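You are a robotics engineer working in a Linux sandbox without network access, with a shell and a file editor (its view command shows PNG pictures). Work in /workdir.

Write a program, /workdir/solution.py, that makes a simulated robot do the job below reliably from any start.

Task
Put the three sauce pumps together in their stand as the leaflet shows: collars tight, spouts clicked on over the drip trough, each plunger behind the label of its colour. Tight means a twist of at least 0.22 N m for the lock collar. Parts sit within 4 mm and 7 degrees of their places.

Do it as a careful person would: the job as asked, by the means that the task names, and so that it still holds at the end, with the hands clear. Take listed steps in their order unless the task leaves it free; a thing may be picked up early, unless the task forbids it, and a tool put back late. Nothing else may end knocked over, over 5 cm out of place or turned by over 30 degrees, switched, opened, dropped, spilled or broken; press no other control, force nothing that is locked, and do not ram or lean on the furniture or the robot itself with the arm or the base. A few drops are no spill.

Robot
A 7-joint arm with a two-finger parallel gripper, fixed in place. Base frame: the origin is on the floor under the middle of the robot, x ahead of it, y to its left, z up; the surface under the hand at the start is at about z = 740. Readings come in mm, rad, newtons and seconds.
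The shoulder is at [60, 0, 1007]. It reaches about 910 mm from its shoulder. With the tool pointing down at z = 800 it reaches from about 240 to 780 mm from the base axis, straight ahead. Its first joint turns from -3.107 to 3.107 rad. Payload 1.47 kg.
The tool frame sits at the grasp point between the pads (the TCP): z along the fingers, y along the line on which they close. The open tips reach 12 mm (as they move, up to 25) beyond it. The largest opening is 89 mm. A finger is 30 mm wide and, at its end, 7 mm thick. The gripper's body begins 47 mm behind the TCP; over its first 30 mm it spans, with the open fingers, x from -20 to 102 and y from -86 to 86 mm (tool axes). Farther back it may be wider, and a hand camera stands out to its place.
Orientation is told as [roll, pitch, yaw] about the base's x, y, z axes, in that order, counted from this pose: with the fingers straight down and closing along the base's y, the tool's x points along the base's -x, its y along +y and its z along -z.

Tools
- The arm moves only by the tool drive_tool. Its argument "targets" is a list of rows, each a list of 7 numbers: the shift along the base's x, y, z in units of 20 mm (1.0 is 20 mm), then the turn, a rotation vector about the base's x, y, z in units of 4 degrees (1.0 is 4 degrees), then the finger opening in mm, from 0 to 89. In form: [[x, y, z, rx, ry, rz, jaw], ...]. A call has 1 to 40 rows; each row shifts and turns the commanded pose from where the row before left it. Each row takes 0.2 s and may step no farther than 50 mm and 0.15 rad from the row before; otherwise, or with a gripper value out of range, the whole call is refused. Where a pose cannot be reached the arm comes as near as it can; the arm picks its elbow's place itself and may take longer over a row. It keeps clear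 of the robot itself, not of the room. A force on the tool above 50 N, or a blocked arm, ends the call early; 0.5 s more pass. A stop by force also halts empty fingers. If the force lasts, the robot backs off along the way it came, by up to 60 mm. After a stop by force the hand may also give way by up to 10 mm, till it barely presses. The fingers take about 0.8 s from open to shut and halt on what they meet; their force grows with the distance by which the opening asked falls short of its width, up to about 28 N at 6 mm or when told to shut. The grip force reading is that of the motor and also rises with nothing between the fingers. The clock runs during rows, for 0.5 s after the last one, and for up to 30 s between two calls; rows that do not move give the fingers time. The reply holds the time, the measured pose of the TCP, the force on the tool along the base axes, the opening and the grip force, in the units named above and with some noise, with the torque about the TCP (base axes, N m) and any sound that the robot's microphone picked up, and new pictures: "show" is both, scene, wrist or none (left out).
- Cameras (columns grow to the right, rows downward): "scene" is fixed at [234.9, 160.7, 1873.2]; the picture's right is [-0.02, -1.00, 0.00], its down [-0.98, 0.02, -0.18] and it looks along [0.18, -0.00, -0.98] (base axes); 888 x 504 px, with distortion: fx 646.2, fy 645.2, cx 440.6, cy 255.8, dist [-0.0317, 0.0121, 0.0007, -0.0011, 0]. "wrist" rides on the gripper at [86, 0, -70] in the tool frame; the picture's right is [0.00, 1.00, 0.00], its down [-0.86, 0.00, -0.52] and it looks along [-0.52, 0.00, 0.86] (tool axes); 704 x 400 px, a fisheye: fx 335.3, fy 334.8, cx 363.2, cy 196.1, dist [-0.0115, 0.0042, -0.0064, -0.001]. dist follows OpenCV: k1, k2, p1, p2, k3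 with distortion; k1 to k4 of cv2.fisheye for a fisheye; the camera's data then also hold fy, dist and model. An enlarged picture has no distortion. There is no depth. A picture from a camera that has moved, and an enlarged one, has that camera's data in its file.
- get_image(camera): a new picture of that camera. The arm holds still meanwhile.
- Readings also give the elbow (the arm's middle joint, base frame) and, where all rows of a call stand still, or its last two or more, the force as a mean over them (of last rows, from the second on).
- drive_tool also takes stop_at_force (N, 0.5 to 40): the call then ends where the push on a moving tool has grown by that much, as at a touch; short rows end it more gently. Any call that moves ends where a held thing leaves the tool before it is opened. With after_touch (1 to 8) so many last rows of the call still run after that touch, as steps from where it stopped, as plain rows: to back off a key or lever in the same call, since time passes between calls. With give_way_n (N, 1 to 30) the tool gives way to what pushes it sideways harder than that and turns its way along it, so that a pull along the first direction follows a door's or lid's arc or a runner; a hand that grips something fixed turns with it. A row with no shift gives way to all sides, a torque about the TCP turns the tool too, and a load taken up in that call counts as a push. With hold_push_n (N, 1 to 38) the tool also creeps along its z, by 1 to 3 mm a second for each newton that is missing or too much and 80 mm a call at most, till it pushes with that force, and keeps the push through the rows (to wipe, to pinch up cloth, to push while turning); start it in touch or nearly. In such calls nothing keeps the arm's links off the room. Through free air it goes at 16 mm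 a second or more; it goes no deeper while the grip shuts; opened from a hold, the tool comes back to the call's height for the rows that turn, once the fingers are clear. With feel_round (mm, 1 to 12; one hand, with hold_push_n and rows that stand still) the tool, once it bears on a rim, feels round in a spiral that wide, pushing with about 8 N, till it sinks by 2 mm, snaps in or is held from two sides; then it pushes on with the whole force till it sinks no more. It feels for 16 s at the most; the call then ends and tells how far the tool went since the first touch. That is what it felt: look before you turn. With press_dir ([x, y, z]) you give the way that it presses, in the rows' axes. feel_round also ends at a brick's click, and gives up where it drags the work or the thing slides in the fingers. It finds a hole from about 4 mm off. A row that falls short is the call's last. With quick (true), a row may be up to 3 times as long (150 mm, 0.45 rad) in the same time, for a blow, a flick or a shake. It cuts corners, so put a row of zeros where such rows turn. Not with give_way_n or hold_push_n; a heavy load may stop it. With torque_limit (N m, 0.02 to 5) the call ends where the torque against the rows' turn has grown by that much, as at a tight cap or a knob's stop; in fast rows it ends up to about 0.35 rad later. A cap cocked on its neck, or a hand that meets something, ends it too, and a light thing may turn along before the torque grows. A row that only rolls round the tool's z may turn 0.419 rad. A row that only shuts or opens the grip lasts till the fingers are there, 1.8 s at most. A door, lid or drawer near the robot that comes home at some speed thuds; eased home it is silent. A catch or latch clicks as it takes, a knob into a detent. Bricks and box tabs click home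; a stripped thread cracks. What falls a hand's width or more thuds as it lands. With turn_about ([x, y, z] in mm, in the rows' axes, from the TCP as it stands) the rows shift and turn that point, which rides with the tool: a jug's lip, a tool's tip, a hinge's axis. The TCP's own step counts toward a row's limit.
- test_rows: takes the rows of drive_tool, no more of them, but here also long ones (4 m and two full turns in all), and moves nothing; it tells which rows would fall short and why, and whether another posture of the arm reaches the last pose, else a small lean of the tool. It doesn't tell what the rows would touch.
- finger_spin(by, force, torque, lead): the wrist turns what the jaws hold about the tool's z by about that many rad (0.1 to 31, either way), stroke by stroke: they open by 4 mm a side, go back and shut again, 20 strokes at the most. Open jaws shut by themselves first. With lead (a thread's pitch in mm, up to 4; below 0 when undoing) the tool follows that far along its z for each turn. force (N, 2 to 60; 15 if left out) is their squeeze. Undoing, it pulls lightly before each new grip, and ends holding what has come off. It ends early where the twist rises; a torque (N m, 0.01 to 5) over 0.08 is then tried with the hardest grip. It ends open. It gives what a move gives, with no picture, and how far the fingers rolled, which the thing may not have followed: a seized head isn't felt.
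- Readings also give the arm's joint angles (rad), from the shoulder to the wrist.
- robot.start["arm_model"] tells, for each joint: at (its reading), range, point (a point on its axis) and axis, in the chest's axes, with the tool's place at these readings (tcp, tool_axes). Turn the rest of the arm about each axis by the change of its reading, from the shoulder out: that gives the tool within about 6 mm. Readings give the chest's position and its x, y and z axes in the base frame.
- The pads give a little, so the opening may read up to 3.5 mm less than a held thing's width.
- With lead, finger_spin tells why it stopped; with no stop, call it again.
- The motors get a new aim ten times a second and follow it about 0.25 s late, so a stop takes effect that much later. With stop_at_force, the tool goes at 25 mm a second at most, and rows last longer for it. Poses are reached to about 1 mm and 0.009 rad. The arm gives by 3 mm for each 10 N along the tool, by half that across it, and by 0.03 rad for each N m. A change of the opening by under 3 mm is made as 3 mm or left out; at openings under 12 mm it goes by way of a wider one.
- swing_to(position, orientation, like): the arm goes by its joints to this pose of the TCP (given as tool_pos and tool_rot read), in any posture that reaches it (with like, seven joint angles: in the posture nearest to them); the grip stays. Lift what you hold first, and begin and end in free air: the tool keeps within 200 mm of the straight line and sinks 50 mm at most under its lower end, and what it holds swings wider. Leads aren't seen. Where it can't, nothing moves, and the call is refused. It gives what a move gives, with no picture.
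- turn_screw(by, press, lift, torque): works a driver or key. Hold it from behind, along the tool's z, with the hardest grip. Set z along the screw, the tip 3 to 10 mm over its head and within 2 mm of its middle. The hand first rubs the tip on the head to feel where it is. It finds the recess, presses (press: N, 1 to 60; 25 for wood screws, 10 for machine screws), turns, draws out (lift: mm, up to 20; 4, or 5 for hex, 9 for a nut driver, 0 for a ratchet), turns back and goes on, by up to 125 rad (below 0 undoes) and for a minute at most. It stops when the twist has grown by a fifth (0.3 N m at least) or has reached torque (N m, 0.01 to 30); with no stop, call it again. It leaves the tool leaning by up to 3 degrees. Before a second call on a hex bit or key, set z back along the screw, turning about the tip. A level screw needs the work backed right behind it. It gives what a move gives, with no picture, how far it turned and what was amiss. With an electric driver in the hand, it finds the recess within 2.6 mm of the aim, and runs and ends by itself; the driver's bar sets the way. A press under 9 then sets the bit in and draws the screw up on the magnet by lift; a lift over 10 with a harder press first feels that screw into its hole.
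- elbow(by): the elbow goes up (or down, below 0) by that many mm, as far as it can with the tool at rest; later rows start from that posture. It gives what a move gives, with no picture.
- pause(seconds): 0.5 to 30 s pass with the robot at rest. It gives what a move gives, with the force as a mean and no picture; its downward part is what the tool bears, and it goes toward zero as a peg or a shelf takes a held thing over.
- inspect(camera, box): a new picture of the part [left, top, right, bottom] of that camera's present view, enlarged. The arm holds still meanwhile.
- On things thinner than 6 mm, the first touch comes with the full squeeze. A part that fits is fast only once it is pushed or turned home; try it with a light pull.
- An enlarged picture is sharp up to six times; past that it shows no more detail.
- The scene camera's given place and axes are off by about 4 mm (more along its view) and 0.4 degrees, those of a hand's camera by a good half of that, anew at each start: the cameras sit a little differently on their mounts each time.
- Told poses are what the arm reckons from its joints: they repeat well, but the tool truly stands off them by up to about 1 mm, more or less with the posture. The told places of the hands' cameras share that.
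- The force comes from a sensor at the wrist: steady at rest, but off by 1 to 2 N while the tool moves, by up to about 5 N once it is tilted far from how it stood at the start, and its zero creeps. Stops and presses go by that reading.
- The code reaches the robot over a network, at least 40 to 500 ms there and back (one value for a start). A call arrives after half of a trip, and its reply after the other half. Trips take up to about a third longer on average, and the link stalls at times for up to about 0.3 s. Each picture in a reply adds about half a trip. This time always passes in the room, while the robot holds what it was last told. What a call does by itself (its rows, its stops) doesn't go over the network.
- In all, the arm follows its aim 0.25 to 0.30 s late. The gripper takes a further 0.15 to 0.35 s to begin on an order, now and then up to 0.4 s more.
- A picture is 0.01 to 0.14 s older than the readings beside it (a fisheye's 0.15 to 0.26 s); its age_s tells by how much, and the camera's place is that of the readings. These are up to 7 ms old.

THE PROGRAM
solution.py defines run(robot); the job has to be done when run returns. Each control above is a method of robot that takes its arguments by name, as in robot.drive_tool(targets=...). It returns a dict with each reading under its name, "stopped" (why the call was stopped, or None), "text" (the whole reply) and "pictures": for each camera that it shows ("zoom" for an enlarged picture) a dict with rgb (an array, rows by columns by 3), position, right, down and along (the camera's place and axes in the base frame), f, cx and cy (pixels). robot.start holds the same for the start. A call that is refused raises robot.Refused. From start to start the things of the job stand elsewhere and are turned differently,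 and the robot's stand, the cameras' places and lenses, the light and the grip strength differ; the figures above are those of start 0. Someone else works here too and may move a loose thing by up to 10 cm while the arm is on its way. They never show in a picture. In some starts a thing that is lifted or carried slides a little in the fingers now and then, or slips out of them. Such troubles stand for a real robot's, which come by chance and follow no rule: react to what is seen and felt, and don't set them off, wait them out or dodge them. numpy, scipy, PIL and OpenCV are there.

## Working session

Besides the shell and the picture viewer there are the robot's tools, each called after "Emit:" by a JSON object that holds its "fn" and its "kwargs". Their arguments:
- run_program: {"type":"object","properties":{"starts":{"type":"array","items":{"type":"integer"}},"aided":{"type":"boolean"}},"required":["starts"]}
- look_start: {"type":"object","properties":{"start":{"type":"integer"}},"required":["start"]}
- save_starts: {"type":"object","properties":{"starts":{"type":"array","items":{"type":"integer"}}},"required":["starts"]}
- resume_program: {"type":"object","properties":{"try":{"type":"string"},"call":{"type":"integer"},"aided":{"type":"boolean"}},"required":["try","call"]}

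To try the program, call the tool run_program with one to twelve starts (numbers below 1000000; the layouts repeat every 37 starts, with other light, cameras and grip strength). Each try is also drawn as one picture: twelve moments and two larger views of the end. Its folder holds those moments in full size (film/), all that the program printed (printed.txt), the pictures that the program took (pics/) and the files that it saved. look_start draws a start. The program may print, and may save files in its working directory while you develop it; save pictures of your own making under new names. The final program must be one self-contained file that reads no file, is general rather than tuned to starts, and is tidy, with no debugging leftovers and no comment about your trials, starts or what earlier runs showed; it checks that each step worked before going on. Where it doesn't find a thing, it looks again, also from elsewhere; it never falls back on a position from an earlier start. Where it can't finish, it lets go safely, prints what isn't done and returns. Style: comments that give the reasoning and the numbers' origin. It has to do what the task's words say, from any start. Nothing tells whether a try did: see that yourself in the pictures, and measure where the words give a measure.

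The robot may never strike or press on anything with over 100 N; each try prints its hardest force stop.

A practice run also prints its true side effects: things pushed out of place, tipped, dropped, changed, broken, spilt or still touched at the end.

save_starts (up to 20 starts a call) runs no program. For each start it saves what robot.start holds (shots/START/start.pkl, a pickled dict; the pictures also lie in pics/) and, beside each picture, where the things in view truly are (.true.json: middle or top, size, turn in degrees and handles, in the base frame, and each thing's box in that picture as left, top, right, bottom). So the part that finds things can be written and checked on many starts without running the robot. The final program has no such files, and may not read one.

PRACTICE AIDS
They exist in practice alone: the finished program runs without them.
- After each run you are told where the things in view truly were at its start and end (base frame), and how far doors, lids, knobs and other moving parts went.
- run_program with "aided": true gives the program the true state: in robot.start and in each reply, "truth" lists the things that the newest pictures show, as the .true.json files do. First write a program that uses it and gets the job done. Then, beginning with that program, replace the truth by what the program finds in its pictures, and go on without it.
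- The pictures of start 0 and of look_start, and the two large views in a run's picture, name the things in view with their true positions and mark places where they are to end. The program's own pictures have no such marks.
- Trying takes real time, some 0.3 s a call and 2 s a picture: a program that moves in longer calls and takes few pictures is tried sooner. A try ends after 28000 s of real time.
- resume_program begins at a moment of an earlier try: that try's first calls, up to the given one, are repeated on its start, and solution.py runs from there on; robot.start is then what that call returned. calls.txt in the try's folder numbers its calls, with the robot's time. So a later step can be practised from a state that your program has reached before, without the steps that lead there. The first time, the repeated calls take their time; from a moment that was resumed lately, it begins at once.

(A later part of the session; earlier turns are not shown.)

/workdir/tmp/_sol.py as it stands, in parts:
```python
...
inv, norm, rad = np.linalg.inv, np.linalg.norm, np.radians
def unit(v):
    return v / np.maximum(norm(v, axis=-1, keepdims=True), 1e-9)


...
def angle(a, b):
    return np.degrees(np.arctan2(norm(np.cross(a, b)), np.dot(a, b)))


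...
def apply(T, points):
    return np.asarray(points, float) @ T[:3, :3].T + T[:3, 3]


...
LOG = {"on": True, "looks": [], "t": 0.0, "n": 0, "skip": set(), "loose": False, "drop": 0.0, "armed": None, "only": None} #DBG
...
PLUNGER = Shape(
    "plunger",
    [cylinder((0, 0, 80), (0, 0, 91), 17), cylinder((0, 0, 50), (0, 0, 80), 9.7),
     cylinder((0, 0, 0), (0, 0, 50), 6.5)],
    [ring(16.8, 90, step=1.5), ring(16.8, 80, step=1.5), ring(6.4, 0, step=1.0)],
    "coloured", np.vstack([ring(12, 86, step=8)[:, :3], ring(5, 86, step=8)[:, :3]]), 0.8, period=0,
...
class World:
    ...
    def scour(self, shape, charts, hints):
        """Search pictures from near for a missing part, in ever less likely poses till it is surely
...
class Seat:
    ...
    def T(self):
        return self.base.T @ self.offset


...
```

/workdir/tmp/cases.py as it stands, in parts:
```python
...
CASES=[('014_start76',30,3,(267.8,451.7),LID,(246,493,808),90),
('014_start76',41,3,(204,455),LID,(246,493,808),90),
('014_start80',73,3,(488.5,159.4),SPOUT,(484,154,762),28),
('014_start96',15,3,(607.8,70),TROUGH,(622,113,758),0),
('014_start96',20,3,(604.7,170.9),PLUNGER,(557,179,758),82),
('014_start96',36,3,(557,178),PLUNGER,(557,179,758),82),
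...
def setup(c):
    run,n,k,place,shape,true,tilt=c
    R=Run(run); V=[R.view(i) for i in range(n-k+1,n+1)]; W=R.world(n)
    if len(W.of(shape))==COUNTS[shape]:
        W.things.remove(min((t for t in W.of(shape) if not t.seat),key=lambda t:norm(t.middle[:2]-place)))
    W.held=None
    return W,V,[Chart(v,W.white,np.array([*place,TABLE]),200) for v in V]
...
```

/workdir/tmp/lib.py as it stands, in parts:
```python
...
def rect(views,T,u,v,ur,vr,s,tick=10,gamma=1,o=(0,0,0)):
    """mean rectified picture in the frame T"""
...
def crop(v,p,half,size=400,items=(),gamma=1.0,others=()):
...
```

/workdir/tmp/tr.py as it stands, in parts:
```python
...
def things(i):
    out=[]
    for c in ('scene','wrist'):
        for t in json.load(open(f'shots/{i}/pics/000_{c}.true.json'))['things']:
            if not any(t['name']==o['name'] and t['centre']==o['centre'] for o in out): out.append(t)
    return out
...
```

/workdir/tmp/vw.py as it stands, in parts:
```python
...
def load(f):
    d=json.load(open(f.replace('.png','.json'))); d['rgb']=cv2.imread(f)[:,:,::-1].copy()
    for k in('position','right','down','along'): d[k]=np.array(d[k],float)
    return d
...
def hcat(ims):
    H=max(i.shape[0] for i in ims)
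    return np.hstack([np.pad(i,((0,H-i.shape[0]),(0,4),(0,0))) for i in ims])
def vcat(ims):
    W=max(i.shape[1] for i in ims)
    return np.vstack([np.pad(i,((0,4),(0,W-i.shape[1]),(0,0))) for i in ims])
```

```bash
cd /workdir && cat src/70_job.py
```

```text
# ---------------------------------------------------------------------------------------------
# The job.
# ---------------------------------------------------------------------------------------------

# The leaflet's steps: the part, what it goes on, where its foot comes to rest there, and how far it
# goes in or over. A collar first rests on the start of its thread.
STEPS = [(TROUGH, STAND, [(-85, 0, 8)], 4),
         (JAR, STAND, [(35, y, 8) for y in BAYS], 30),
         (LID, JAR, [(0, 0, 102.5)], 8),
         (BARREL, LID, [(NECK, 0, -84)], 112),
         (COLLAR, LID, [(NECK, 0, 25.7)], 19),
         (SPOUT, LID, [(PORT, 0, 15.5)], 9),
         (PLUNGER, BARREL, [(0, 0, 80.5)], 50)]
THREAD = 6.5        # how far a collar goes down its thread, in two turns
TWIST = 0.3         # N m: a third over the 0.22 that counts as tight
PATIENCE = 14       # setbacks and new grips in a row, with no part put in


class Stuck(Exception):
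    """The job cannot be finished; the message says why."""


class Job(Worker):
    def __init__(self, robot):
        super().__init__(robot)
        self.planner = self.labels = None
        self.errand = None              # the plan for the held part; without one it is put down
        self.suspects = []              # places that need a new look
        self.setbacks = 0
        self.checked = False            # whether the stand has been looked over since the last change

    # ----- what is where -----

    def get_ready(self):
        """Find the stand, true the camera on it, read its labels and find the rest."""
        for first in (-84, -70, -77):
            views = self.look_over(first)
            self.world = world = World(views)
            world.survey(self.charts(views), (STAND, LEAFLET))
            near = world.of(STAND) and self.calibrate(world.of(STAND)[0], views)
            if near:
                break
        else:
            raise Stuck("the stand is not to be seen")
        world.things = world.of(STAND)
        hues = [hue(world.colours(apply(world.things[0].T, points), near)) for points in LABELS]
        self.labels = [list(COLOURS)[rank] for rank in np.argsort(np.argsort(hues))]
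        log("labels", self.labels, np.array(hues) * 10) #DBG
        self.planner = Planner(self.arm.chain, world)
        self.search(world.survey(self.charts(views)))

    def open_seats(self):
        """The empty seats of the first step that is not complete."""
        for shape, under, places, depth in STEPS:
            if shape.name in LOG["skip"]: continue #DBG
            taken = [t.seat.T for t in self.world.of(shape) if t.seat]
            seats = [Seat(shape, base, pose(p), depth, final=True)
                     for base in self.world.of(under) if base.seat or under is STAND for p in places]
            seats = [s for s in seats if all(norm((s.T - T)[:3, 3]) > 1 for T in taken)]
            for seat in seats if shape is PLUNGER else ():
                y = apply(inv(self.world.of(STAND)[0].T), seat.T[:3, 3])[1]
                seat.colour = self.labels[np.abs(y - np.array(BAYS)).argmin()]
            if seats:
                return seats
        return []

    def sits(self, thing, seat, views, least):
        """Whether the pictures show the part in the seat; None if they do not show the seat. The
        bounds allow for a jar's play in its bay and for the error of a single picture."""
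        seen = self.world.judge(thing.shape, seat.T, views, 2.5, 2.5, 2.5, but=[thing])
        off = seen.middle - apply(seat.T, thing.shape.middle)
        log("sits?", thing.name, seen.score, off, angle(seen.T[:3, 2], Z), wrap(heading(seen.T[:3, 0]) - heading(seat.T[:3, 0]))) #DBG
        if not seen.points:
            return None
        if seen.score < least or np.abs(off).max() > 5 or angle(seen.T[:3, 2], Z) > 5:
            return False
        if thing.shape is JAR:
            self.world.move(thing, levelled(seen.T, seat.T[2, 3]))
        return True

    def examine(self, place):
        """Bring what is known round a place up to date, and give the doubtful sightings there."""
        world, views, gone = self.world, self.look_at(place), []
        if not views:
            return []
        charts = [Chart(view, world.white, place, 200) for view in views]
        world.follow_stand(charts)
        for thing in world.loose():
            seen = world.refine(thing, views)
            least = PLAIN if charts[0].covers(thing.middle) and not thing.examined else DOUBTFUL
            if seen.points and (seen.score < least or norm((thing.middle - place)[:2]) < 40):
                log("gone?", thing.name, thing.middle, seen.score) #DBG
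                gone.append(thing)
        for thing in world.things:
            if thing.seat and not thing.fast and world.stack(thing) == [thing]:
                if self.sits(thing, thing.seat, views, DOUBTFUL) is False:
                    gone.append(thing)
        for thing in gone:
            world.forget(thing)
        # A part may have dropped right into a seat. A spout does not show whether it has clicked.
        for seat in self.open_seats():
            thing = Thing(seat.shape, seat.T)
            if seat.shape in world.missing() and seat.shape is not SPOUT:
                if self.sits(thing, seat, views, PLAIN):
                    world.add(thing, views)
                    thing.seat = seat if thing.colour == seat.colour else None
        doubtful = []
        for shape in world.missing():
            hints = [t.T for t in gone + self.open_seats() if t.shape is shape]
            doubtful += world.scour(shape, charts, hints)
        log("examined", place, "missing", [s.name for s in world.missing()], time.process_time()) #DBG
        return [(seen, views) for seen in doubtful]

    def search(self, leads=(), doubtful=(), seen_at=()):
        """Find the missing parts: at the best leads from near, and all over the bench from far.
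        What is still missing then is taken to be where a look from near suggested it most."""
        world, doubtful, seen_at = self.world, list(doubtful), list(seen_at)
        for first in (-70, -84, None):
            leads, most = [*leads, *(seen for seen, _ in doubtful)], len(seen_at) + 3
            for lead in sorted(leads, key=lambda seen: -seen.worth):
                new = all(norm((lead.middle - place)[:2]) > 70 for place in seen_at)
                if lead.shape in world.missing() and new and len(seen_at) < most:
                    log("lead", lead.name, lead.middle, lead.score, lead.worth) #DBG
                    seen_at.append(lead.middle)
                    doubtful += self.examine(lead.middle)
            if world.missing() and first:
                leads = world.survey(self.charts(self.look_over(first)))
        for seen, views in sorted(doubtful, key=lambda item: -item[0].worth):
            world.admit([seen], views, DOUBTFUL)

    # ----- taking -----

    def confirm(self, thing, views, close):
        """See that the part is as it was thought to be and, from afar, that its neighbours are."""
        world, before = self.world, Thing(thing.shape, thing.T)
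        seen = world.refine(thing, views)
        log("refined", thing.name, seen.score, thing.middle, thing.middle - before.middle, angle(thing.T[:3, 2], Z)) #DBG
        if (seen.points or close) and seen.score < (DOUBTFUL if thing.examined else PLAIN):
            world.letdowns.append(before)
            raise Trouble(f"the {thing.name} is not as it was seen before", thing.middle)
        for other in () if close else world.loose():
            if 0 < norm(other.middle - thing.middle) < 150 and not other.examined:
                if world.judge(other.shape, other.T, views, 3.0, but=[other]).refuted:
                    other.examined = True
                    raise Trouble(f"the {other.name} is not where it was", other.middle)

    def fetch(self, plan):
        """Take up a part, after a look from above it and one from close by."""
        arm, thing, views = self.arm, plan.thing, []
        try:
            for close in (False, True):
                ready = plan.take @ pose(-BACK * Z)
                if close:
                    self.approach(ready, plan.jaw)
                else:
                    self.go(shifted(ready, HIGH * Z), plan.jaw, down=False)
                views.append(self.look(thing.skin if close else None))
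                self.confirm(thing, views, close)
                plan = self.planner.revise(plan)
            self.approach(plan.take @ pose(-BACK * Z), plan.jaw)
            self.reach(plan.take, plan.jaw, thing)
            arm.grip(plan.grip.width - 10)
            log("gripped", arm.p - plan.take[:3, 3], arm.width, arm.force) #DBG
            # The pads give by up to 3.5 mm.
            if not max(plan.grip.width - 4, 0.8) < arm.width < plan.grip.width + 2.5:
                self.world.letdowns.append(Thing(thing.shape, thing.T))
                self.let_go(plan.jaw)
                raise Trouble(f"the fingers did not close on the {thing.name}", thing.middle)
        except Trouble:
            self.planner.failures.append(plan.take)
            raise
        self.world.held, self.grip, self.errand = thing, plan.grip, plan
        arm_drop(self, thing) #DBG
        self.move([shifted(arm.T, 20 * Z)], stride=5, stop_at_force=14)

    def approach(self, ready, jaw):
        """Go to a pose: straight if it is about under the hand, and else by way of a safe height."""
        arm = self.arm
        if norm((ready - arm.T)[:2, 3]) > 15 or norm((ready - arm.T)[:3, :3]) > 0.2:
            return self.go(ready, jaw)
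        arm.jaw = jaw
        self.move([ready], stride=10, rest=1, stop_at_force=7)

    def reach(self, stance, jaw, thing):
        """Slide the open fingers round the part."""
        arm = self.arm
        self.drive([stance], stride=5, stop_at_force=4)
        short = norm(arm.p - stance[:3, 3])
        if short > (3 if arm.stopped else 6):
            self.let_go(jaw)
            raise Trouble(f"the fingers stopped {short:.0f} mm short of the {thing.name}", thing.middle)
        if not arm.stopped:
            arm.settle(stance)

    # ----- leaving -----

    def see_load(self, view):
        """Measure how the part sits in the fingers. They fix it along the line on which they close;
        it can have slid along the pads, and turned about that line."""
        thing, tool = self.world.held, self.arm.T
        shape, frame = thing.shape, tool @ pose((tip(self.grip.width) - 8) * Z)
        sag, flat = -unit(tool[2, :3] * [1, 0, 1]), 4.0 if self.grip.width < 12 else 1.0

        def sighted(slide, spin, play):
            start = frame @ pose(slide, turn(Y, spin)) @ inv(frame) @ thing.T
            slack = [1.5 * play, 1.0, 1.5 * play, flat, play ** 2, 0.6 * flat]
            T, support = fit(shape, start, [view], slack, 1.5 + play, frame=frame)
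            # It is more likely to be as it was gripped.
            return Sighting(shape, T, support.mean() / shape.par - 0.05 * (play > 1), len(support))

        sightings = [sighted(0 * sag, 0, 1.0)] + [sighted(d, 0, 2.5) for d in (6 * sag, -7 * X, 7 * X)]
        if max(seen.score for seen in sightings) < 0.8:
            sightings += [sighted(slide * sag, spin, 2.5) for slide in (-6, 0, 6, 13)
                          for spin in (0, -10, 10, -22, 22, -36, 36)]
        seen = max(sightings, key=lambda seen: seen.score * min(seen.points / max(sightings[0].points, 1), 1) ** 0.3)
        d = inv(frame) @ seen.T @ inv(thing.T) @ frame #DBG
        log("load", thing.name, sightings[0].score, seen.score, d[:3, 3], np.degrees(rotvec(d[:3, :3]))) #DBG
        if seen.score > DOUBTFUL:
            thing.T, self.grip = seen.T, Grip(inv(seen.T) @ tool, self.grip.width)
        view.hand += thing.solids
        return seen.score > DOUBTFUL

    def see_base(self, base, view):
        """Measure where the thing stands that the part goes on. A jar has 4 mm of play in its bay,
        and what sits on it goes along."""
        world, lowest = self.world, base
        while lowest.seat and lowest.seat.base.seat:
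            lowest = lowest.seat.base
        seen = world.judge(base.shape, base.T, [view], 3.0, 0.5, 0.2, but=[base])
        log("base", base.name, seen.score, (seen.T - base.T)[:3, 3], wrap(heading(seen.T[:3, 0]) - heading(base.T[:3, 0]))) #DBG
        if seen.refuted and not base.examined:
            base.examined = True
            raise Trouble(f"the {base.name} is not where it was", base.middle)
        if seen.score > (PLAIN if base.shape in FIXTURES else DOUBTFUL):
            # It stays level and at its height, so that the errors of such fits do not add up.
            change = seen.T @ inv(base.T) if base.shape.period else pose(seen.middle - base.middle)
            world.move(lowest, levelled(change @ lowest.T, lowest.T[2, 3]))

    def line_up(self, plan):
        """Bring the held part over its seat and sight both in one picture. Gives the tool's pose
        with the part in the seat, and the opening with which to let go there."""
        thing, seat = plan.thing, plan.seat
        for _ in range(4):
            # A lid hides the jar under it, so it is held back from the camera's side.
            aside = -unit(plan.leave[:3, 0] * [1, 1, 0]) * (70 if seat.base.shape is JAR else 0)
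            self.go(shifted(plan.leave, (seat.depth + 22) * Z + aside), down=False)
            small = seat.base.shape not in FIXTURES
            view = self.look(np.vstack([thing.skin, seat.base.skin]) if small else None)
            if not self.see_load(view) and seat.final and not thing.examined:
                thing.examined = True
                raise Trouble(f"the {thing.name} is not in the fingers as it should be")
            if seat.depth:
                self.see_base(seat.base, view)
            stances = self.planner.stances(thing, seat.T, [self.grip], plan.leave, room=-1.0)
            before, (_, plan.leave, jaw) = plan.leave, stances.best(0)
            if plan.leave is None:
                raise Trouble(f"the {thing.name} cannot be put there as it is held")
            if norm((plan.leave - before)[:3, 3]) < 15 and norm((plan.leave - before)[:3, :3]) < 0.15:
                return plan.leave, jaw
        raise Trouble(f"the {thing.name} keeps sliding in the fingers")

    def lower(self, stance, seat, feel):
        """Go down till the load bears, and give how far above the stance that is. The last rows
        are short for a soft touch. A firmer push gets a part past a chamfer."""
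        arm, bottom = self.arm, shifted(stance, -10 * Z)
        if seat.depth < 10 or self.drive([shifted(stance, 8 * Z)], stride=5, stop_at_force=5):
            self.drive([bottom], stride=2, stop_at_force=5)
        if seat.depth and arm.p[2] > stance[2, 3] + 4:
            log("firmer", arm.p - stance[:3, 3], arm.force) #DBG
            if feel:
                self.drive([], rest=10, hold_push_n=8, feel_round=4, press_dir=[0, 0, -1])
                log("felt", arm.p - stance[:3, 3], arm.force) #DBG
            self.drive([shifted(arm.T, (bottom[2, 3] - arm.p[2]) * Z)], stride=4, stop_at_force=9)
        log("lowered", arm.p - stance[:3, 3], arm.force) #DBG
        return arm.p[2] - stance[2, 3]

    def click(self):
        """Push a spout on till it is heard to snap; push fits take 6 to 24 N."""
        for force in (12, 18, 27):
            if "snap" not in self.arm.heard:
                self.drive([shifted(self.arm.T, -14 * Z)], stride=2, stop_at_force=force)
        return "snap" in self.arm.heard

    def deliver(self, plan):
        """Carry the held part to its seat and lower it in by feel."""
        arm, world, thing, seat = self.arm, self.world, plan.thing, plan.seat
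        for attempt in range(3):
            stance, jaw = self.line_up(plan)
            above = shifted(stance, (seat.depth + 6) * Z)
            self.move([shifted(above, max(arm.p[2] - above[2, 3], 0) * Z)], stride=20)
            self.move([above], stride=5, rest=1, stop_at_force=7)
            arm.settle(above)
            arm.heard = ""
            high = self.lower(stance, seat, feel=attempt > 0)
            if not seat.depth:
                break
            if -7 < high < 5.5 and (thing.shape is not SPOUT or self.click()):
                break
            self.move([shifted(arm.T, (above[2, 3] - arm.p[2]) * Z)], stride=5, stop_at_force=14)
        else:
            self.planner.failures.append(stance)
            raise Trouble(f"the {thing.name} does not go home", seat.T[:3, 3])
        thing.T, thing.seat = seat.T, seat if seat.final else None
        thing.fast, thing.examined, self.checked = seat.final and thing.shape is SPOUT, False, False
        self.let_go(jaw)
        views = [self.look(thing.skin)]
        if not seat.final:
            self.setbacks += 1
            if world.refine(thing, views).score < SURE:
                self.suspects.append(thing.middle)
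        elif not self.sits(thing, seat, views, DOUBTFUL) and not thing.fast:
            self.suspects.append(thing.middle)

    def put_down(self):
        """A plan for laying the held part down as it is held, as upright as can be."""
        thing, plans = self.world.held, []
        for place in self.planner.resting_places(thing):
            stances = self.planner.stances(thing, place.T, [self.grip])
            plans.append(Plan(thing, place, stances, stances))
        plans = [plan for plan in plans if plan.cost < np.inf]
        if not plans:
            raise Stuck(f"there is no place to put the {thing.name} down")
        return min(plans, key=lambda plan: plan.cost - 10 * plan.seat.T[2, 2])

    def tighten(self, collar):
        """Screw a collar down, with the hand upright on the neck's axis."""
        arm, seat = self.arm, collar.seat
        grip = Grip(pose((0, 0, 4.5 + tip(45.6)), DOWN), 45.6)
        collar.T = shifted(seat.T, -THREAD * min(collar.turned / 12.6, 1) * Z)
        stances = self.planner.stances(collar, collar.T, [grip], arm.T @ pose(BACK * Z))
        _, stance, jaw = stances.best(0)
        if stance is None:
            raise Trouble("there is no room to turn the collar", collar.middle)
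        self.approach(stance @ pose(-BACK * Z), jaw)
        self.reach(stance, jaw, collar)
        arm.stopped = ""
        while collar.turned < 30 and not arm.stopped:
            reply = arm.read(self.robot.finger_spin(by=16, force=15, torque=TWIST, lead=2.8))
            collar.turned += reply["fingers rolled"]
        log("spun", collar.turned, arm.p - stance[:3, 3], arm.stopped) #DBG
        # The thread has two turns. A collar that binds long before that is cocked on its neck, and
        # one that never binds has not caught. Either is undone, and then put on anew.
        collar.fast = "torque" in arm.stopped and collar.turned > 9
        if collar.fast:
            collar.T = shifted(seat.T, -THREAD * Z)
            return self.let_go(arm.width)
        arm.read(self.robot.finger_spin(by=-min(collar.turned + 3, 16), force=15, lead=-2.8))
        collar.seat, collar.turned = None, 0.0
        self.let_go(jaw)
        raise Trouble("the collar did not screw down as it should")

    # ----- the whole -----

    def step(self):
        """Do the next thing; False if nothing is left."""
        world, seats = self.world, self.open_seats()
        slack = [t for t in world.of(COLLAR) if t.seat and not t.fast]
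        if LOG["loose"]: slack = [] #DBG
        things = [t for t in world.loose() if seats and t.shape is seats[0].shape]
        if world.held:
            self.deliver(self.errand or self.put_down())
        elif self.suspects:
            place = self.suspects.pop()
            self.search(doubtful=self.examine(place), seen_at=[place])
        elif slack:
            self.tighten(slack[0])
        elif things:
            self.fetch(self.planner.choose(things, seats))
        elif seats:
            self.search()
            if seats[0].shape in world.missing() and len(self.open_seats()) == len(seats):
                if not any(t.shape is seats[0].shape for t in world.loose()):
                    raise Stuck(f"a {seats[0].shape.name} is not to be found")
        elif not self.checked:
            self.suspects, self.checked = [world.of(STAND)[0].middle], True
        else:
            return False
        return True

    def work(self):
        best = 0
        while self.setbacks < PATIENCE:
            try:
                if self.planner is None:
                    self.get_ready()
                if not self.step():
                    return
            except (Trouble, self.robot.Refused) as trouble:
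                log("TROUBLE", trouble) #DBG
                print(f"Trying again: {trouble}.")
                self.errand, self.setbacks = None, self.setbacks + 1
                if getattr(trouble, "place", None) is not None and self.planner:
                    self.suspects.append(trouble.place)
            progress = sum(bool(t.seat) + t.fast for t in self.world.things)
            if progress > best:
                best, self.setbacks = progress, 0
        raise Stuck("too many attempts have failed")

    def withdraw(self):
        """Lower what is held till it bears on something, let go, and leave the hand clear."""
        arm = self.arm
        if self.world.held:
            arm.drive([shifted(arm.T, (TABLE - arm.p[2]) * Z)], stride=5, stop_at_force=4)
            self.world.held = None
            arm.grip(arm.width + 2 * GAPS[0])
            arm.drive([arm.T @ pose(-BACK * Z)], stride=5, stop_at_force=7)
        if arm.p[2] < TABLE + 280:
            arm.drive([shifted(arm.T, (TABLE + 280 - arm.p[2]) * Z)], stride=10, stop_at_force=10)

    def undone(self):
        for shape, *_ in STEPS:
            done = [t for t in self.world.of(shape) if t.seat and (t.fast or shape not in (COLLAR, SPOUT))]
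            if len(done) < COUNTS[shape]:
                yield f"{shape.name} ({len(done)} of {COUNTS[shape]} in place)"


def run(robot):
    robot = dev_robot(robot) #DBG
    job = Job(robot)
    dev_work(job) #DBG
    try:
        job.work()
        print("The three pumps are put together.")
    except Stuck as reason:
        log("STUCK", reason) #DBG
        print(f"Stopping, as {reason}. Not done: {', '.join(job.undone())}.")
    finally:
        job.withdraw()
        log("END", time.process_time()) #DBG
```

```bash
cd /workdir && cat tmp/lib.py tmp/sub.py tmp/cases.py tmp/d2.py tmp/fake.py tmp/tr.py tmp/v.py; ls; ls tries | tail -30
```

```text
import sys,glob,json,os,pickle,importlib.util
sys.path.insert(0,'/workdir/tmp')
import numpy as np, cv2
np.set_printoptions(precision=2,suppress=True,linewidth=200)
_src=''.join(open(f).read() for f in sorted(glob.glob('/workdir/src/*.py')))
open('/workdir/tmp/_sol.py','w').write(_src)
import _sol as S
from _sol import *
import vw
from vw import hcat,vcat,load
def draw(view,items,size=None,gamma=1.0,others=()):
    im=np.ascontiguousarray((255*(view.rgb[:,:,::-1]/255)**gamma).astype(np.uint8))
    k=1 if size is None else size/im.shape[1]
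    if size: im=cv2.resize(im,None,fx=k,fy=k,interpolation=cv2.INTER_CUBIC if k>1 else cv2.INTER_AREA)
    for shape,T in items:
        t=Traces(view,view.camera,shape,T,1.5,others)
        if not t.count: continue
        g,tr=t.nearest(np.zeros(t.count),0.6)
        for q,w in zip(t.pixels,tr):
            cv2.circle(im,tuple(int(round(((c+.5)*k-.5)*16)) for c in q),16,(0,255,0) if w>.4 else (0,0,255),-1,cv2.LINE_AA,4)
    return im
def rect(views,T,u,v,ur,vr,s,tick=10,gamma=1,o=(0,0,0)):
    """mean rectified picture in the frame T"""
    ims=[];us=np.arange(ur[0],ur[1],1/s); vs=np.arange(vr[1],vr[0],-1/s)
    P=apply(T,np.array(o,float)+us[None,:,None]*np.array(u,float)+vs[:,None,None]*np.array(v,float))
    acc=0;n=1e-6
    for w in views:
        q=w.project(P); m=w.within(q)[...,None]; acc=acc+m*w.sample(w.rgb,q); n=n+m
    im=np.ascontiguousarray((255*np.clip(acc/n/255,0,1)**gamma).astype(np.uint8)[:,:,::-1])
    ov=im.copy()
    tu=range(int(np.ceil(ur[0]/tick))*tick,int(ur[1])+1,tick); tv=range(int(np.ceil(vr[0]/tick))*tick,int(vr[1])+1,tick)
    for t in tu: x=int(round((t-ur[0])*s)); cv2.line(ov,(x,0),(x,im.shape[0]),(0,255,255),1)
    for t in tv: y=int(round((vr[1]-t)*s)); cv2.line(ov,(0,y),(im.shape[1],y),(0,255,255),1)
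    im=cv2.addWeighted(im,.7,ov,.3,0)
    for t in tu: cv2.putText(im,str(t),(int((t-ur[0])*s)+1,12),0,.38,(0,0,255),1)
    for t in tv: cv2.putText(im,str(t),(0,int((vr[1]-t)*s)-2),0,.38,(0,0,255),1)
    return im
def section(views,T,a,b,zs,out=(0,0,0),width=6,mn=.25):
    """edges crossing the line a-b (xy): for each, position along the line and height where the views agree"""
    a,b=np.array([*a,0.]),np.array([*b,0.]); L=norm(b-a); u=(b-a)/L; n=np.cross(Z,u)
    s=np.arange(0,L,.1); zs=np.arange(*zs,.25); acc=0;cnt=1e-6
    for w in views:
        P=a+s[None,:,None]*u+zs[:,None,None]*Z
        qs=[w.project(apply(T,P+k*n)) for k in np.linspace(-width/2,width/2,7)]
        pr=np.mean([w.sample(np.log(w.rgb+25),q) for q in qs],0); sc=w.focal[0]/norm(apply(T,a)-w.eye)
        g=norm(np.gradient(cv2.GaussianBlur(pr,(0,0),1.5,sigmaY=.01),axis=1),axis=-1)*10/sc; m=w.within(qs[3])
        acc=acc+m*g/(g+.06); cnt=cnt+m
    E=acc/cnt
    from scipy.ndimage import maximum_filter
    pk=(E==maximum_filter(E,(17,9)))&(E>mn)
    ax=np.argmax(np.abs(u))
    return sorted((round(float(a[ax]+s[j]*u[ax]),1),float(zs[i]),round(float(E[i,j]),2)) for i,j in zip(*np.nonzero(pk)))
def views_of(run,sel=None,jaw=89):
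    fs=sorted(glob.glob(f'/workdir/runs/{run}/pics/*zoom.png'))
    if sel is not None: fs=fs[sel] if isinstance(sel,slice) else [f for f in fs if int(os.path.basename(f).split('_')[0]) in sel]
    out=[]
    for f in fs:
        v=View(load(f),np.eye(4)); v.tool=v.told@inv(CAMERA); v.jaw=jaw; v.hand=[s.at(v.tool) for s in hand_solids(jaw)]; out.append(v)
    return out
SH={s.name:s for s in COUNTS}
class Run:
    def __init__(s,run):
        s.run=run; s.looks=pickle.load(open(f'/workdir/runs/{run}/looks.pkl','rb')); s.files=sorted(glob.glob(f'/workdir/runs/{run}/pics/*zoom.png'),key=lambda f:int(os.path.basename(f).split('_')[0]))
    def view(s,n,fix=None):
        k=s.looks[n-1]; v=View(load(s.files[n-1]),k['fix'] if fix is None else fix,k['tool'],k['jaw']); return v
    def world(s,n):
        k=s.looks[n-1]; w=World.__new__(World); w.white=k['white']; w.table=k['table']; w.things=[]; w.held=None; w.letdowns=[]
        for name,T,c,seated,held in k['things']:
            t=Thing(SH[name],T); t.colour=c; t.hue=COLOURS.get(c); w.things.append(t)
            if seated: t.seat=Seat(t.shape,w.things[0],inv(w.things[0].T)@T,0,True)
            if held: w.held=t
        return w
    def show(s,n,size=640,model=False,gamma=1.0):
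        v=s.view(n); w=s.world(n); im=draw(v,[(t.shape,t.T) for t in w.things] if model else [],size,gamma)
        cv2.putText(im,f'{s.run[-3:]} p{n}',(4,16),0,.55,(0,255,255),2); return im
def crop(v,p,half,size=400,items=(),gamma=1.0,others=()):
    q=v.project(np.array([p],float))[0]; r=half*v.focal[0]/norm(np.array(p)-v.eye); k=size/(2*r)
    M=np.array([[k,0,size/2-k*q[0]],[0,k,size/2-k*q[1]]]); im=cv2.warpAffine((255*(v.rgb[:,:,::-1]/255)**gamma).astype(np.uint8),M,(size,size),flags=cv2.INTER_CUBIC)
    for shape,T in items:
        t=Traces(v,v.camera,shape,T,1.5,others)
        if not t.count: continue
        g,tr=t.nearest(np.zeros(t.count),0.6)
        for u,w in zip(t.pixels,tr): cv2.circle(im,tuple(int(round(c*16)) for c in M@[*u,1]),16,(0,255,0) if w>.4 else (0,0,255),-1,cv2.LINE_AA,4)
    return im
def sub(f,a,b,n=1):
    import glob
    f=glob.glob(f'/workdir/src/{f}*.py')[0]
    s=open(f).read(); assert s.count(a)>=1,(f,a); s=s.replace(a,b) if n==0 else s.replace(a,b,n); open(f,'w').write(s)
from lib import *
import time
# run, last picture, number of pictures, place, shape, true middle (None: not there), true tilt
CASES=[('014_start76',30,3,(267.8,451.7),LID,(246,493,808),90),
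('014_start76',41,3,(204,455),LID,(246,493,808),90),
('014_start80',73,3,(488.5,159.4),SPOUT,(484,154,762),28),
('014_start96',15,3,(607.8,70),TROUGH,(622,113,758),0),
('014_start96',20,3,(604.7,170.9),PLUNGER,(557,179,758),82),
('014_start96',36,3,(557,178),PLUNGER,(557,179,758),82),
('014_start90',13,3,(329,478),JAR,None,0),
('014_start85',15,3,(80,314),TROUGH,None,0),
('014_start85',22,3,(557.6,189.7),PLUNGER,(559,192,760),82),
('014_start96',10,3,(137,755),JAR,(135,751,801),6),
('014_start90',10,3,(778,333),BARREL,(777,331,754),87),
]
def setup(c):
    run,n,k,place,shape,true,tilt=c
    R=Run(run); V=[R.view(i) for i in range(n-k+1,n+1)]; W=R.world(n)
    if len(W.of(shape))==COUNTS[shape]:
        W.things.remove(min((t for t in W.of(shape) if not t.seat),key=lambda t:norm(t.middle[:2]-place)))
    W.held=None
    return W,V,[Chart(v,W.white,np.array([*place,TABLE]),200) for v in V]
if __name__=='__main__':
    S.LOG['on']=False
    for i in map(int,sys.argv[1:]):
        c=CASES[i]; W,V,C=setup(c); t=time.time(); got=[]
        admit=W.admit
        def spy(sightings,views,least):
            got[:]=sightings; return admit(sightings,views,least)
        W.admit=spy; n=len(W.things); W0=list(W.things)
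        W.scour(c[4],C,[])
        f=W.things[n:]; W.things=W0
        print(i,c[0],c[4].name,'%.0fs'%(time.time()-t),'FOUND' if f else 'none',*[(x.middle.round().tolist(),round(angle(x.T[:3,2],Z))) for x in f],'true',c[5],c[6])
        seen=[]
        for s in sorted(got,key=lambda s:-s.worth):
            if any(np.abs(s.skin-o.skin).max()<4 for o in seen): continue
            seen.append(s); ok=c[5] is not None and norm(s.middle-c[5])<9 and abs(angle(s.T[:3,2],Z)-c[6])<15
            if len(seen)<=4 or ok: print('    ','*' if ok else ' ',s.middle.round(),round(angle(s.T[:3,2],Z)),'score %.2f n %d worth %.1f'%(s.score,s.points,s.worth),'vet %.2f'%W.vetted(s,V).score if hasattr(W,'vetted') else '',W.overlaps(s.shape,s.T),W.borne(s.shape,s.T,6))
from lib import *
import time
from tr import things
NAMES={'sauce stand':STAND,'sauce jar':JAR,'pump lid':LID,'pump barrel':BARREL,'drip trough':TROUGH,'lock collar':COLLAR,'pump spout':SPOUT}
def check(W,start):
    out=[]; errs=[]
    for t in things(start%37):
        sh=NAMES.get(t['name'],PLUNGER if 'plunger' in t['name'] else None)
        if sh is None: continue
        c=[x for x in W.of(sh) if sh is not PLUNGER or x.name==t['name']]
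        if not c: out.append(t['name']+' MISSING'); continue
        x=min(c,key=lambda x:norm(x.middle-t['centre'])); d=x.middle-t['centre']; errs.append(d)
        dy=wrap(heading(x.T[:3,0])-t['yaw']-90) if sh.period==360 else 0
        if norm(d[:2])>5 or abs(d[2])>5 or abs(dy)>3: out.append(f"{x.name} {d.round()} {dy:.0f}")
    return out
def job_for(st):
    d=pickle.load(open(f'/workdir/shots/{st%37}/start.pkl','rb'))
    class R:
        start=d
        class Refused(Exception): pass
    return Job(R)
def replay(run):
    st=int(run.split('start')[1]); j=job_for(st)
    fs=sorted(glob.glob(f'/workdir/runs/{run}/pics/*zoom.png'),key=lambda f:int(os.path.basename(f).split('_')[0]))
    V=[]
    for f in fs[:11]:
        v=View(load(f),np.eye(4)); v.tool=v.told@inv(CAMERA); v.jaw=89; v.hand=[s.at(v.tool) for s in hand_solids(89)]; V.append(v)
    far=list(itertools.takewhile(lambda v:v.tool[2,3]>1180,V)); near=V[len(far):len(far)+3]
    j.look_over=lambda first:far; j.go=lambda *a,**k:None; j.look=lambda *a:near.pop(0)
    j.search=lambda leads:setattr(j,'leads',leads)
    j.get_ready(); return j,far
if __name__=='__main__':
  S.LOG["on"]=2 if len(sys.argv)==2 else False
  S.LOG["all"]=len(sys.argv)==2
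  for run in sys.argv[1:]:
    t=time.time(); j,V=replay(run); W=j.world
    sc={}
    for x in W.things: sc[x.shape.name]=min(sc.get(x.shape.name,9),round(float(x.score),2))
    L=[l for l in sorted(j.leads,key=lambda l:-l.worth) if l.shape in W.missing()]
    ranks=[]
    for k,l in enumerate(L):
        if l.shape in W.missing() and not W.overlaps(l.shape,l.T): W.add(l,V); ranks.append((l.name,k))
    print(run,"%.0fs"%(time.time()-t),len(V),ranks,{k.name:len(W.of(k)) for k in COUNTS if len(W.of(k))!=COUNTS[k]},check(W,int(run.split('start')[1])),[(x.name[:4],x.middle[:2].round().astype(int).tolist()) for x in W.of(LEAFLET,BASKET,PLAIN_MAT)],list(sc.values()),flush=True)
    pickle.dump([(t.shape.name,t.T,t.colour) for t in W.things],open(f'tmp/world_{run}.pkl','wb'))
"""dry run: kinematics only, perfect vision on a stored world"""
from lib import *
import time,copy
from tr import things
NAMES={'sauce jar':JAR,'pump lid':LID,'pump barrel':BARREL,'drip trough':TROUGH,'lock collar':COLLAR,'pump spout':SPOUT}
class Fake:
    class Refused(Exception): pass
    def __init__(s,st):
        s.start=pickle.load(open(f'/workdir/shots/{st%37}/start.pkl','rb')); s.start.pop('truth',None)
        s.chain=Chain(s.start); s.T=pose(s.start['tool_pos'],DOWN); s.w=89.; s.t=0; s.job=None; s.block=None; s.floor=None; s.bad=0; s.minroom=1e3
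    def reply(s,stopped=None,**k):
        q,fine,pts=s.chain.solve([s.T])
        return {'t':s.t,'tool_pos':s.T[:3,3].tolist(),'tool_rot':Rotation.from_matrix(s.T[:3,:3]@DOWN).as_euler('xyz').tolist(),'grip_width':s.w,'force':[0,0,0],'joint angles':q[0].tolist(),'elbow':pts[0,3].tolist(),'stopped':stopped,'text':k.pop('text',''),**k}
    def drive_tool(s,targets,**k):
        assert 1<=len(targets)<=40; P=[]; stopped=None; text=''
        for r in targets:
            r=np.array(r); assert norm(r[:3]*20)<=50 and norm(rad(r[3:6]*4))<=.15 and 0<=r[6]<=89,r
            s.T=pose(s.T[:3,3]+r[:3]*20,turn(rad(r[3:6]*4))@s.T[:3,:3]); s.t+=max(.2,norm(r[:3]*20)/25 if 'stop_at_force' in k else 0); P.append(s.T)
            s.w=max(r[6],s.block or 0)
            if s.floor is not None and s.T[2,3]<s.floor and 'stop_at_force' in k: s.T[2,3]=s.floor; stopped='touch'; text='heard: snap'; break
        q,fine,_=s.chain.solve(P)
        if not fine.all(): s.bad+=1; log('   UNREACH',s.T[:3,3],q[~fine][0])
        s.t+=1; return s.reply(stopped,text=text)
    def elbow(s,by): return s.reply()
    def finger_spin(s,**k): s.t+=60; return s.reply('the twist at the wrist rose to the torque asked for',**{'fingers rolled':12.6})
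def world_things(st):
    f=[p for p in glob.glob('/workdir/tmp/world_0*.pkl') if int(p.split('start')[1][:-4])==st][0]
    return pickle.load(open(f,'rb'))
def make(st,items=None):
    R=Fake(st); j=Job(R); R.job=j; W=j.world
    for n,T,c in items or world_things(st):
        t=Thing(SH[n],T); t.colour=c; W.things.append(t)
    j.labels=['red','yellow','brown']; j.planner=Planner(j.arm.chain,W)
    class V:
        hand=[]
    j.look=lambda *a:V()
    W.judge=lambda shape,T,*a,**k:Sighting(shape,T,1.0,100)
    W.refine=lambda thing,views:Sighting(thing.shape,thing.T,1.0,100)
    j.see_load=lambda v:True
    def examine(place): j.look_at(place); return []
    j.examine=examine
    reach=j.reach
    def reach2(stance,jaw,thing): reach(stance,jaw,thing); R.block=j._w
    j.reach=reach2
    rev=j.planner.revise
    def rev2(plan): p=rev(plan); j._w=p.grip.width; return p
    j.planner.revise=rev2
    lower=j.lower
    def lower2(stance,seat,feel): R.floor=stance[2,3]; return lower(stance,seat,feel)
    j.lower=lower2
    let=j.let_go
    def let2(jaw): R.floor=R.block=None; let(jaw)
    j.let_go=let2
    def search(*a,**k): pass
    j.search=search
    return j
if __name__=='__main__':
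    S.LOG['on']=2
    for st in sys.argv[1:]:
        print('=====',st); t=time.time(); j=make(int(st))
        try: j.work(); print('DONE')
        except Stuck as e: print('STUCK',e)
        print('cpu %.0f robot %.0f unreach %d'%(time.time()-t,j.robot.t,j.robot.bad))
import json,pickle,numpy as np
def things(i):
    out=[]
    for c in ('scene','wrist'):
        for t in json.load(open(f'shots/{i}/pics/000_{c}.true.json'))['things']:
            if not any(t['name']==o['name'] and t['centre']==o['centre'] for o in out): out.append(t)
    return out
if __name__=='__main__':
  for i in range(37):
    T=things(i); d=pickle.load(open(f'shots/{i}/start.pkl','rb'))
    s=d['pictures']['scene']; w=d['pictures']['wrist']
    tr=[t for t in T if t['name']=='drip trough']
    st=[t for t in T if t['name']=='sauce stand']
    print(i,'tool',d['tool_pos'],'chest',d['chest position'][2],'cam',s['position'],round(s['f']),s['rgb'].shape[:2],s['model'],'w',round(w['f']),w['rgb'].shape[:2],w['model'][:4],'tr',tr and (tr[0]['centre'],tr[0]['yaw']),'st',st and (st[0]['centre'],st[0]['yaw']))
from lib import *
# usage: v.py run size model(0/1) n n n ...
R=Run(sys.argv[1]); size=int(sys.argv[2]); model=int(sys.argv[3])
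ims=[R.show(int(n),size,model) for n in sys.argv[4:]]
k=max(1,1600//size)
cv2.imwrite('tmp/a.png',vcat([hcat(ims[i:i+k]) for i in range(0,len(ims),k)]))
dev
pics
runs
shots
solution.py
src
start0
tmpls: cannot access 'tries': No such file or directory
```

```bash
cd /workdir && cat > tmp/e1.py <<'E'
from cases import *
S.LOG['on']=False
ims=[]
for i in (5,8):
    c=CASES[i]; W,V,C=setup(c); n=len(W.things); W.scour(PLUNGER,C,[]); t=W.things[-1]; print(t.middle,t.score,angle(t.T[:3,2],Z))
    ims.append(hcat([crop(v,t.middle,58,420) for v in V]+[crop(V[0],t.middle,58,420,[(PLUNGER,t.T)])]))
    pickle.dump(t.T,open(f'tmp/pl{i}.pkl','wb'))
cv2.imwrite('tmp/a.png',vcat(ims))
E
python3 tmp/e1.py
```

```text
[556.93 180.32 753.19] 0.756384923554915 82.08650304381402
[557.43 192.96 757.81] 0.7073263370823161 82.6666181431088
```

View /workdir/tmp/a.png

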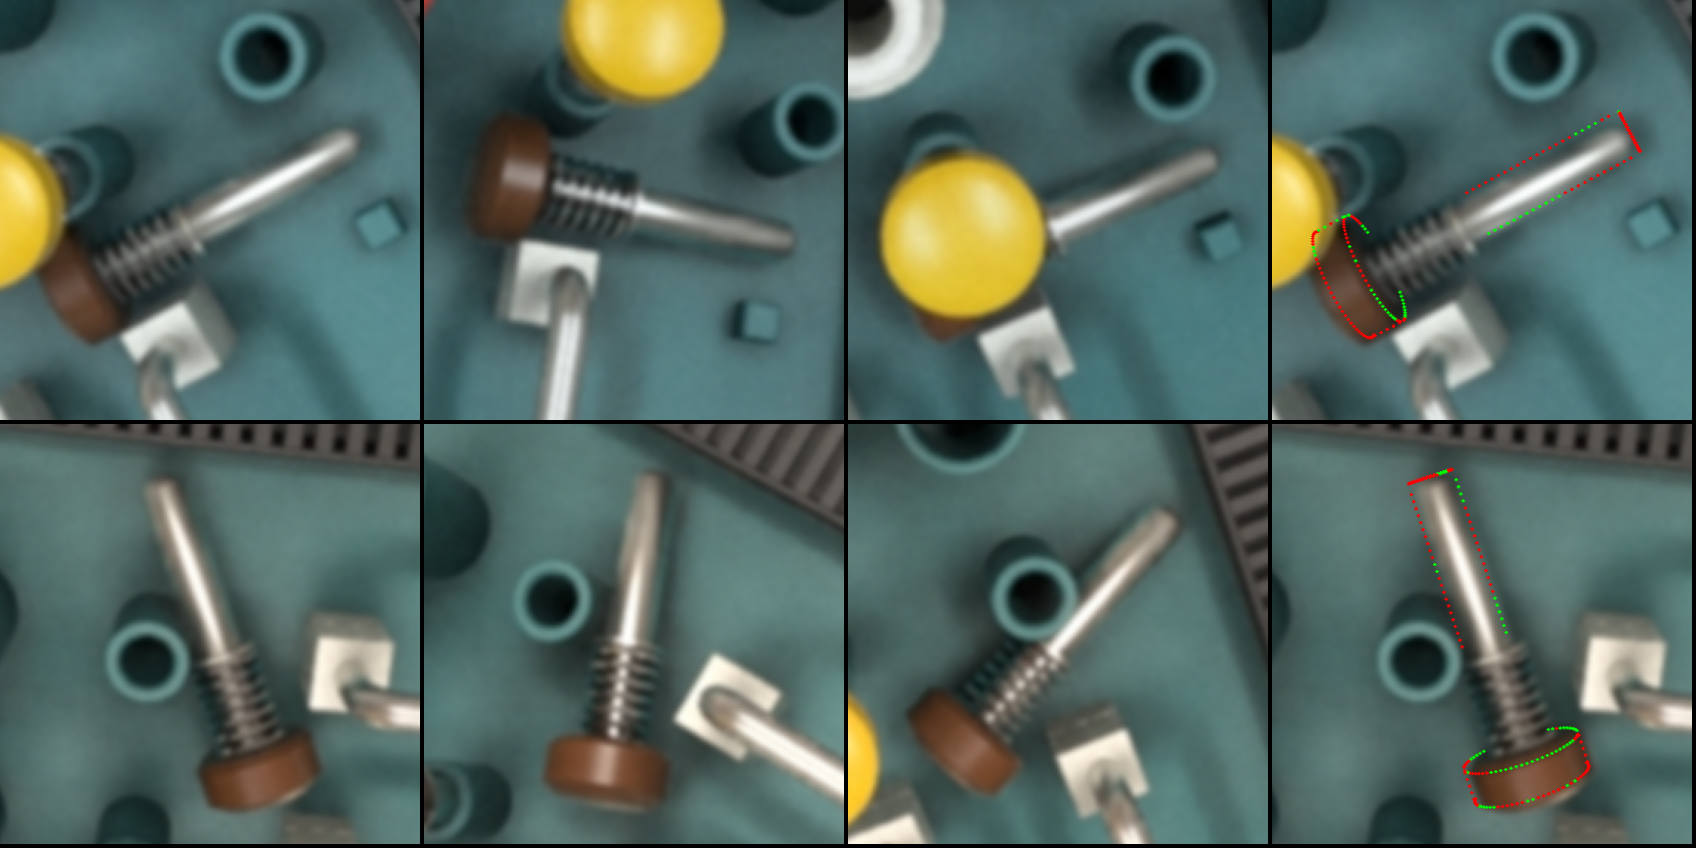

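```bash
cd /workdir && cat > tmp/e2.py <<'E'
from cases import *
S.LOG['on']=False
ims=[]
c=CASES[8]; W,V,C=setup(c); T=pickle.load(open('tmp/pl8.pkl','rb'))
for v in V:
    e=apply(inv(T),v.eye); side=unit(np.cross(Z,e*[1,1,0]))
    print(e)
    ims.append(rect([v],T,Z,side,(-6,100),(-21,21),9,tick=5))
cv2.imwrite('tmp/a.png',vcat(ims))
E
python3 tmp/e2.py; grep -A12 -i plunger shots/3/pics/000_scene.true.json | tr -d ' \n' | cut -c1-700
```

```text
[-376.5    40.19   -9.48]
[-357.23  110.73  125.64]
[-368.56  -97.55   57.8 ]
{"time_s":0.0,"things":[{"name":"saucestand","centre":[337.0,366.0,759.0],"size":[280.0,226.0,38.0],"yaw":-44.0,"tilt":0,"foot_top_z":[740.0,778.0],"box":[313,190,477,327]},{"name":"saucejar","centre":[109.0,705.0,803.0],"size":[56.0,120.0,110.0],"yaw":-47.0,"tilt":0,"foot_top_z":[748.0,858.0],"box":[265,104,320,170]},{"name":"saucejar","centre":[170.0,641.0,803.0],"size":[56.0,120.0,110.0],"yaw":-47.0,"tilt":0,"foot_top_z":[748.0,858.0],"box":[289,120,345,189]},{"name":"saucejar","centre":[230.0,577.0,803.0],"size":[56.0,120.0,110.0],"yaw":-47.0,"tilt":0,"foot_top_z":[748.0,858.0],"box":[315,137,373,208]},{"name":"pumplid","centre":[61.0,538.0,761.0],"size":[60.0,124.0,27.0],"yaw":-47.0,"ti
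```

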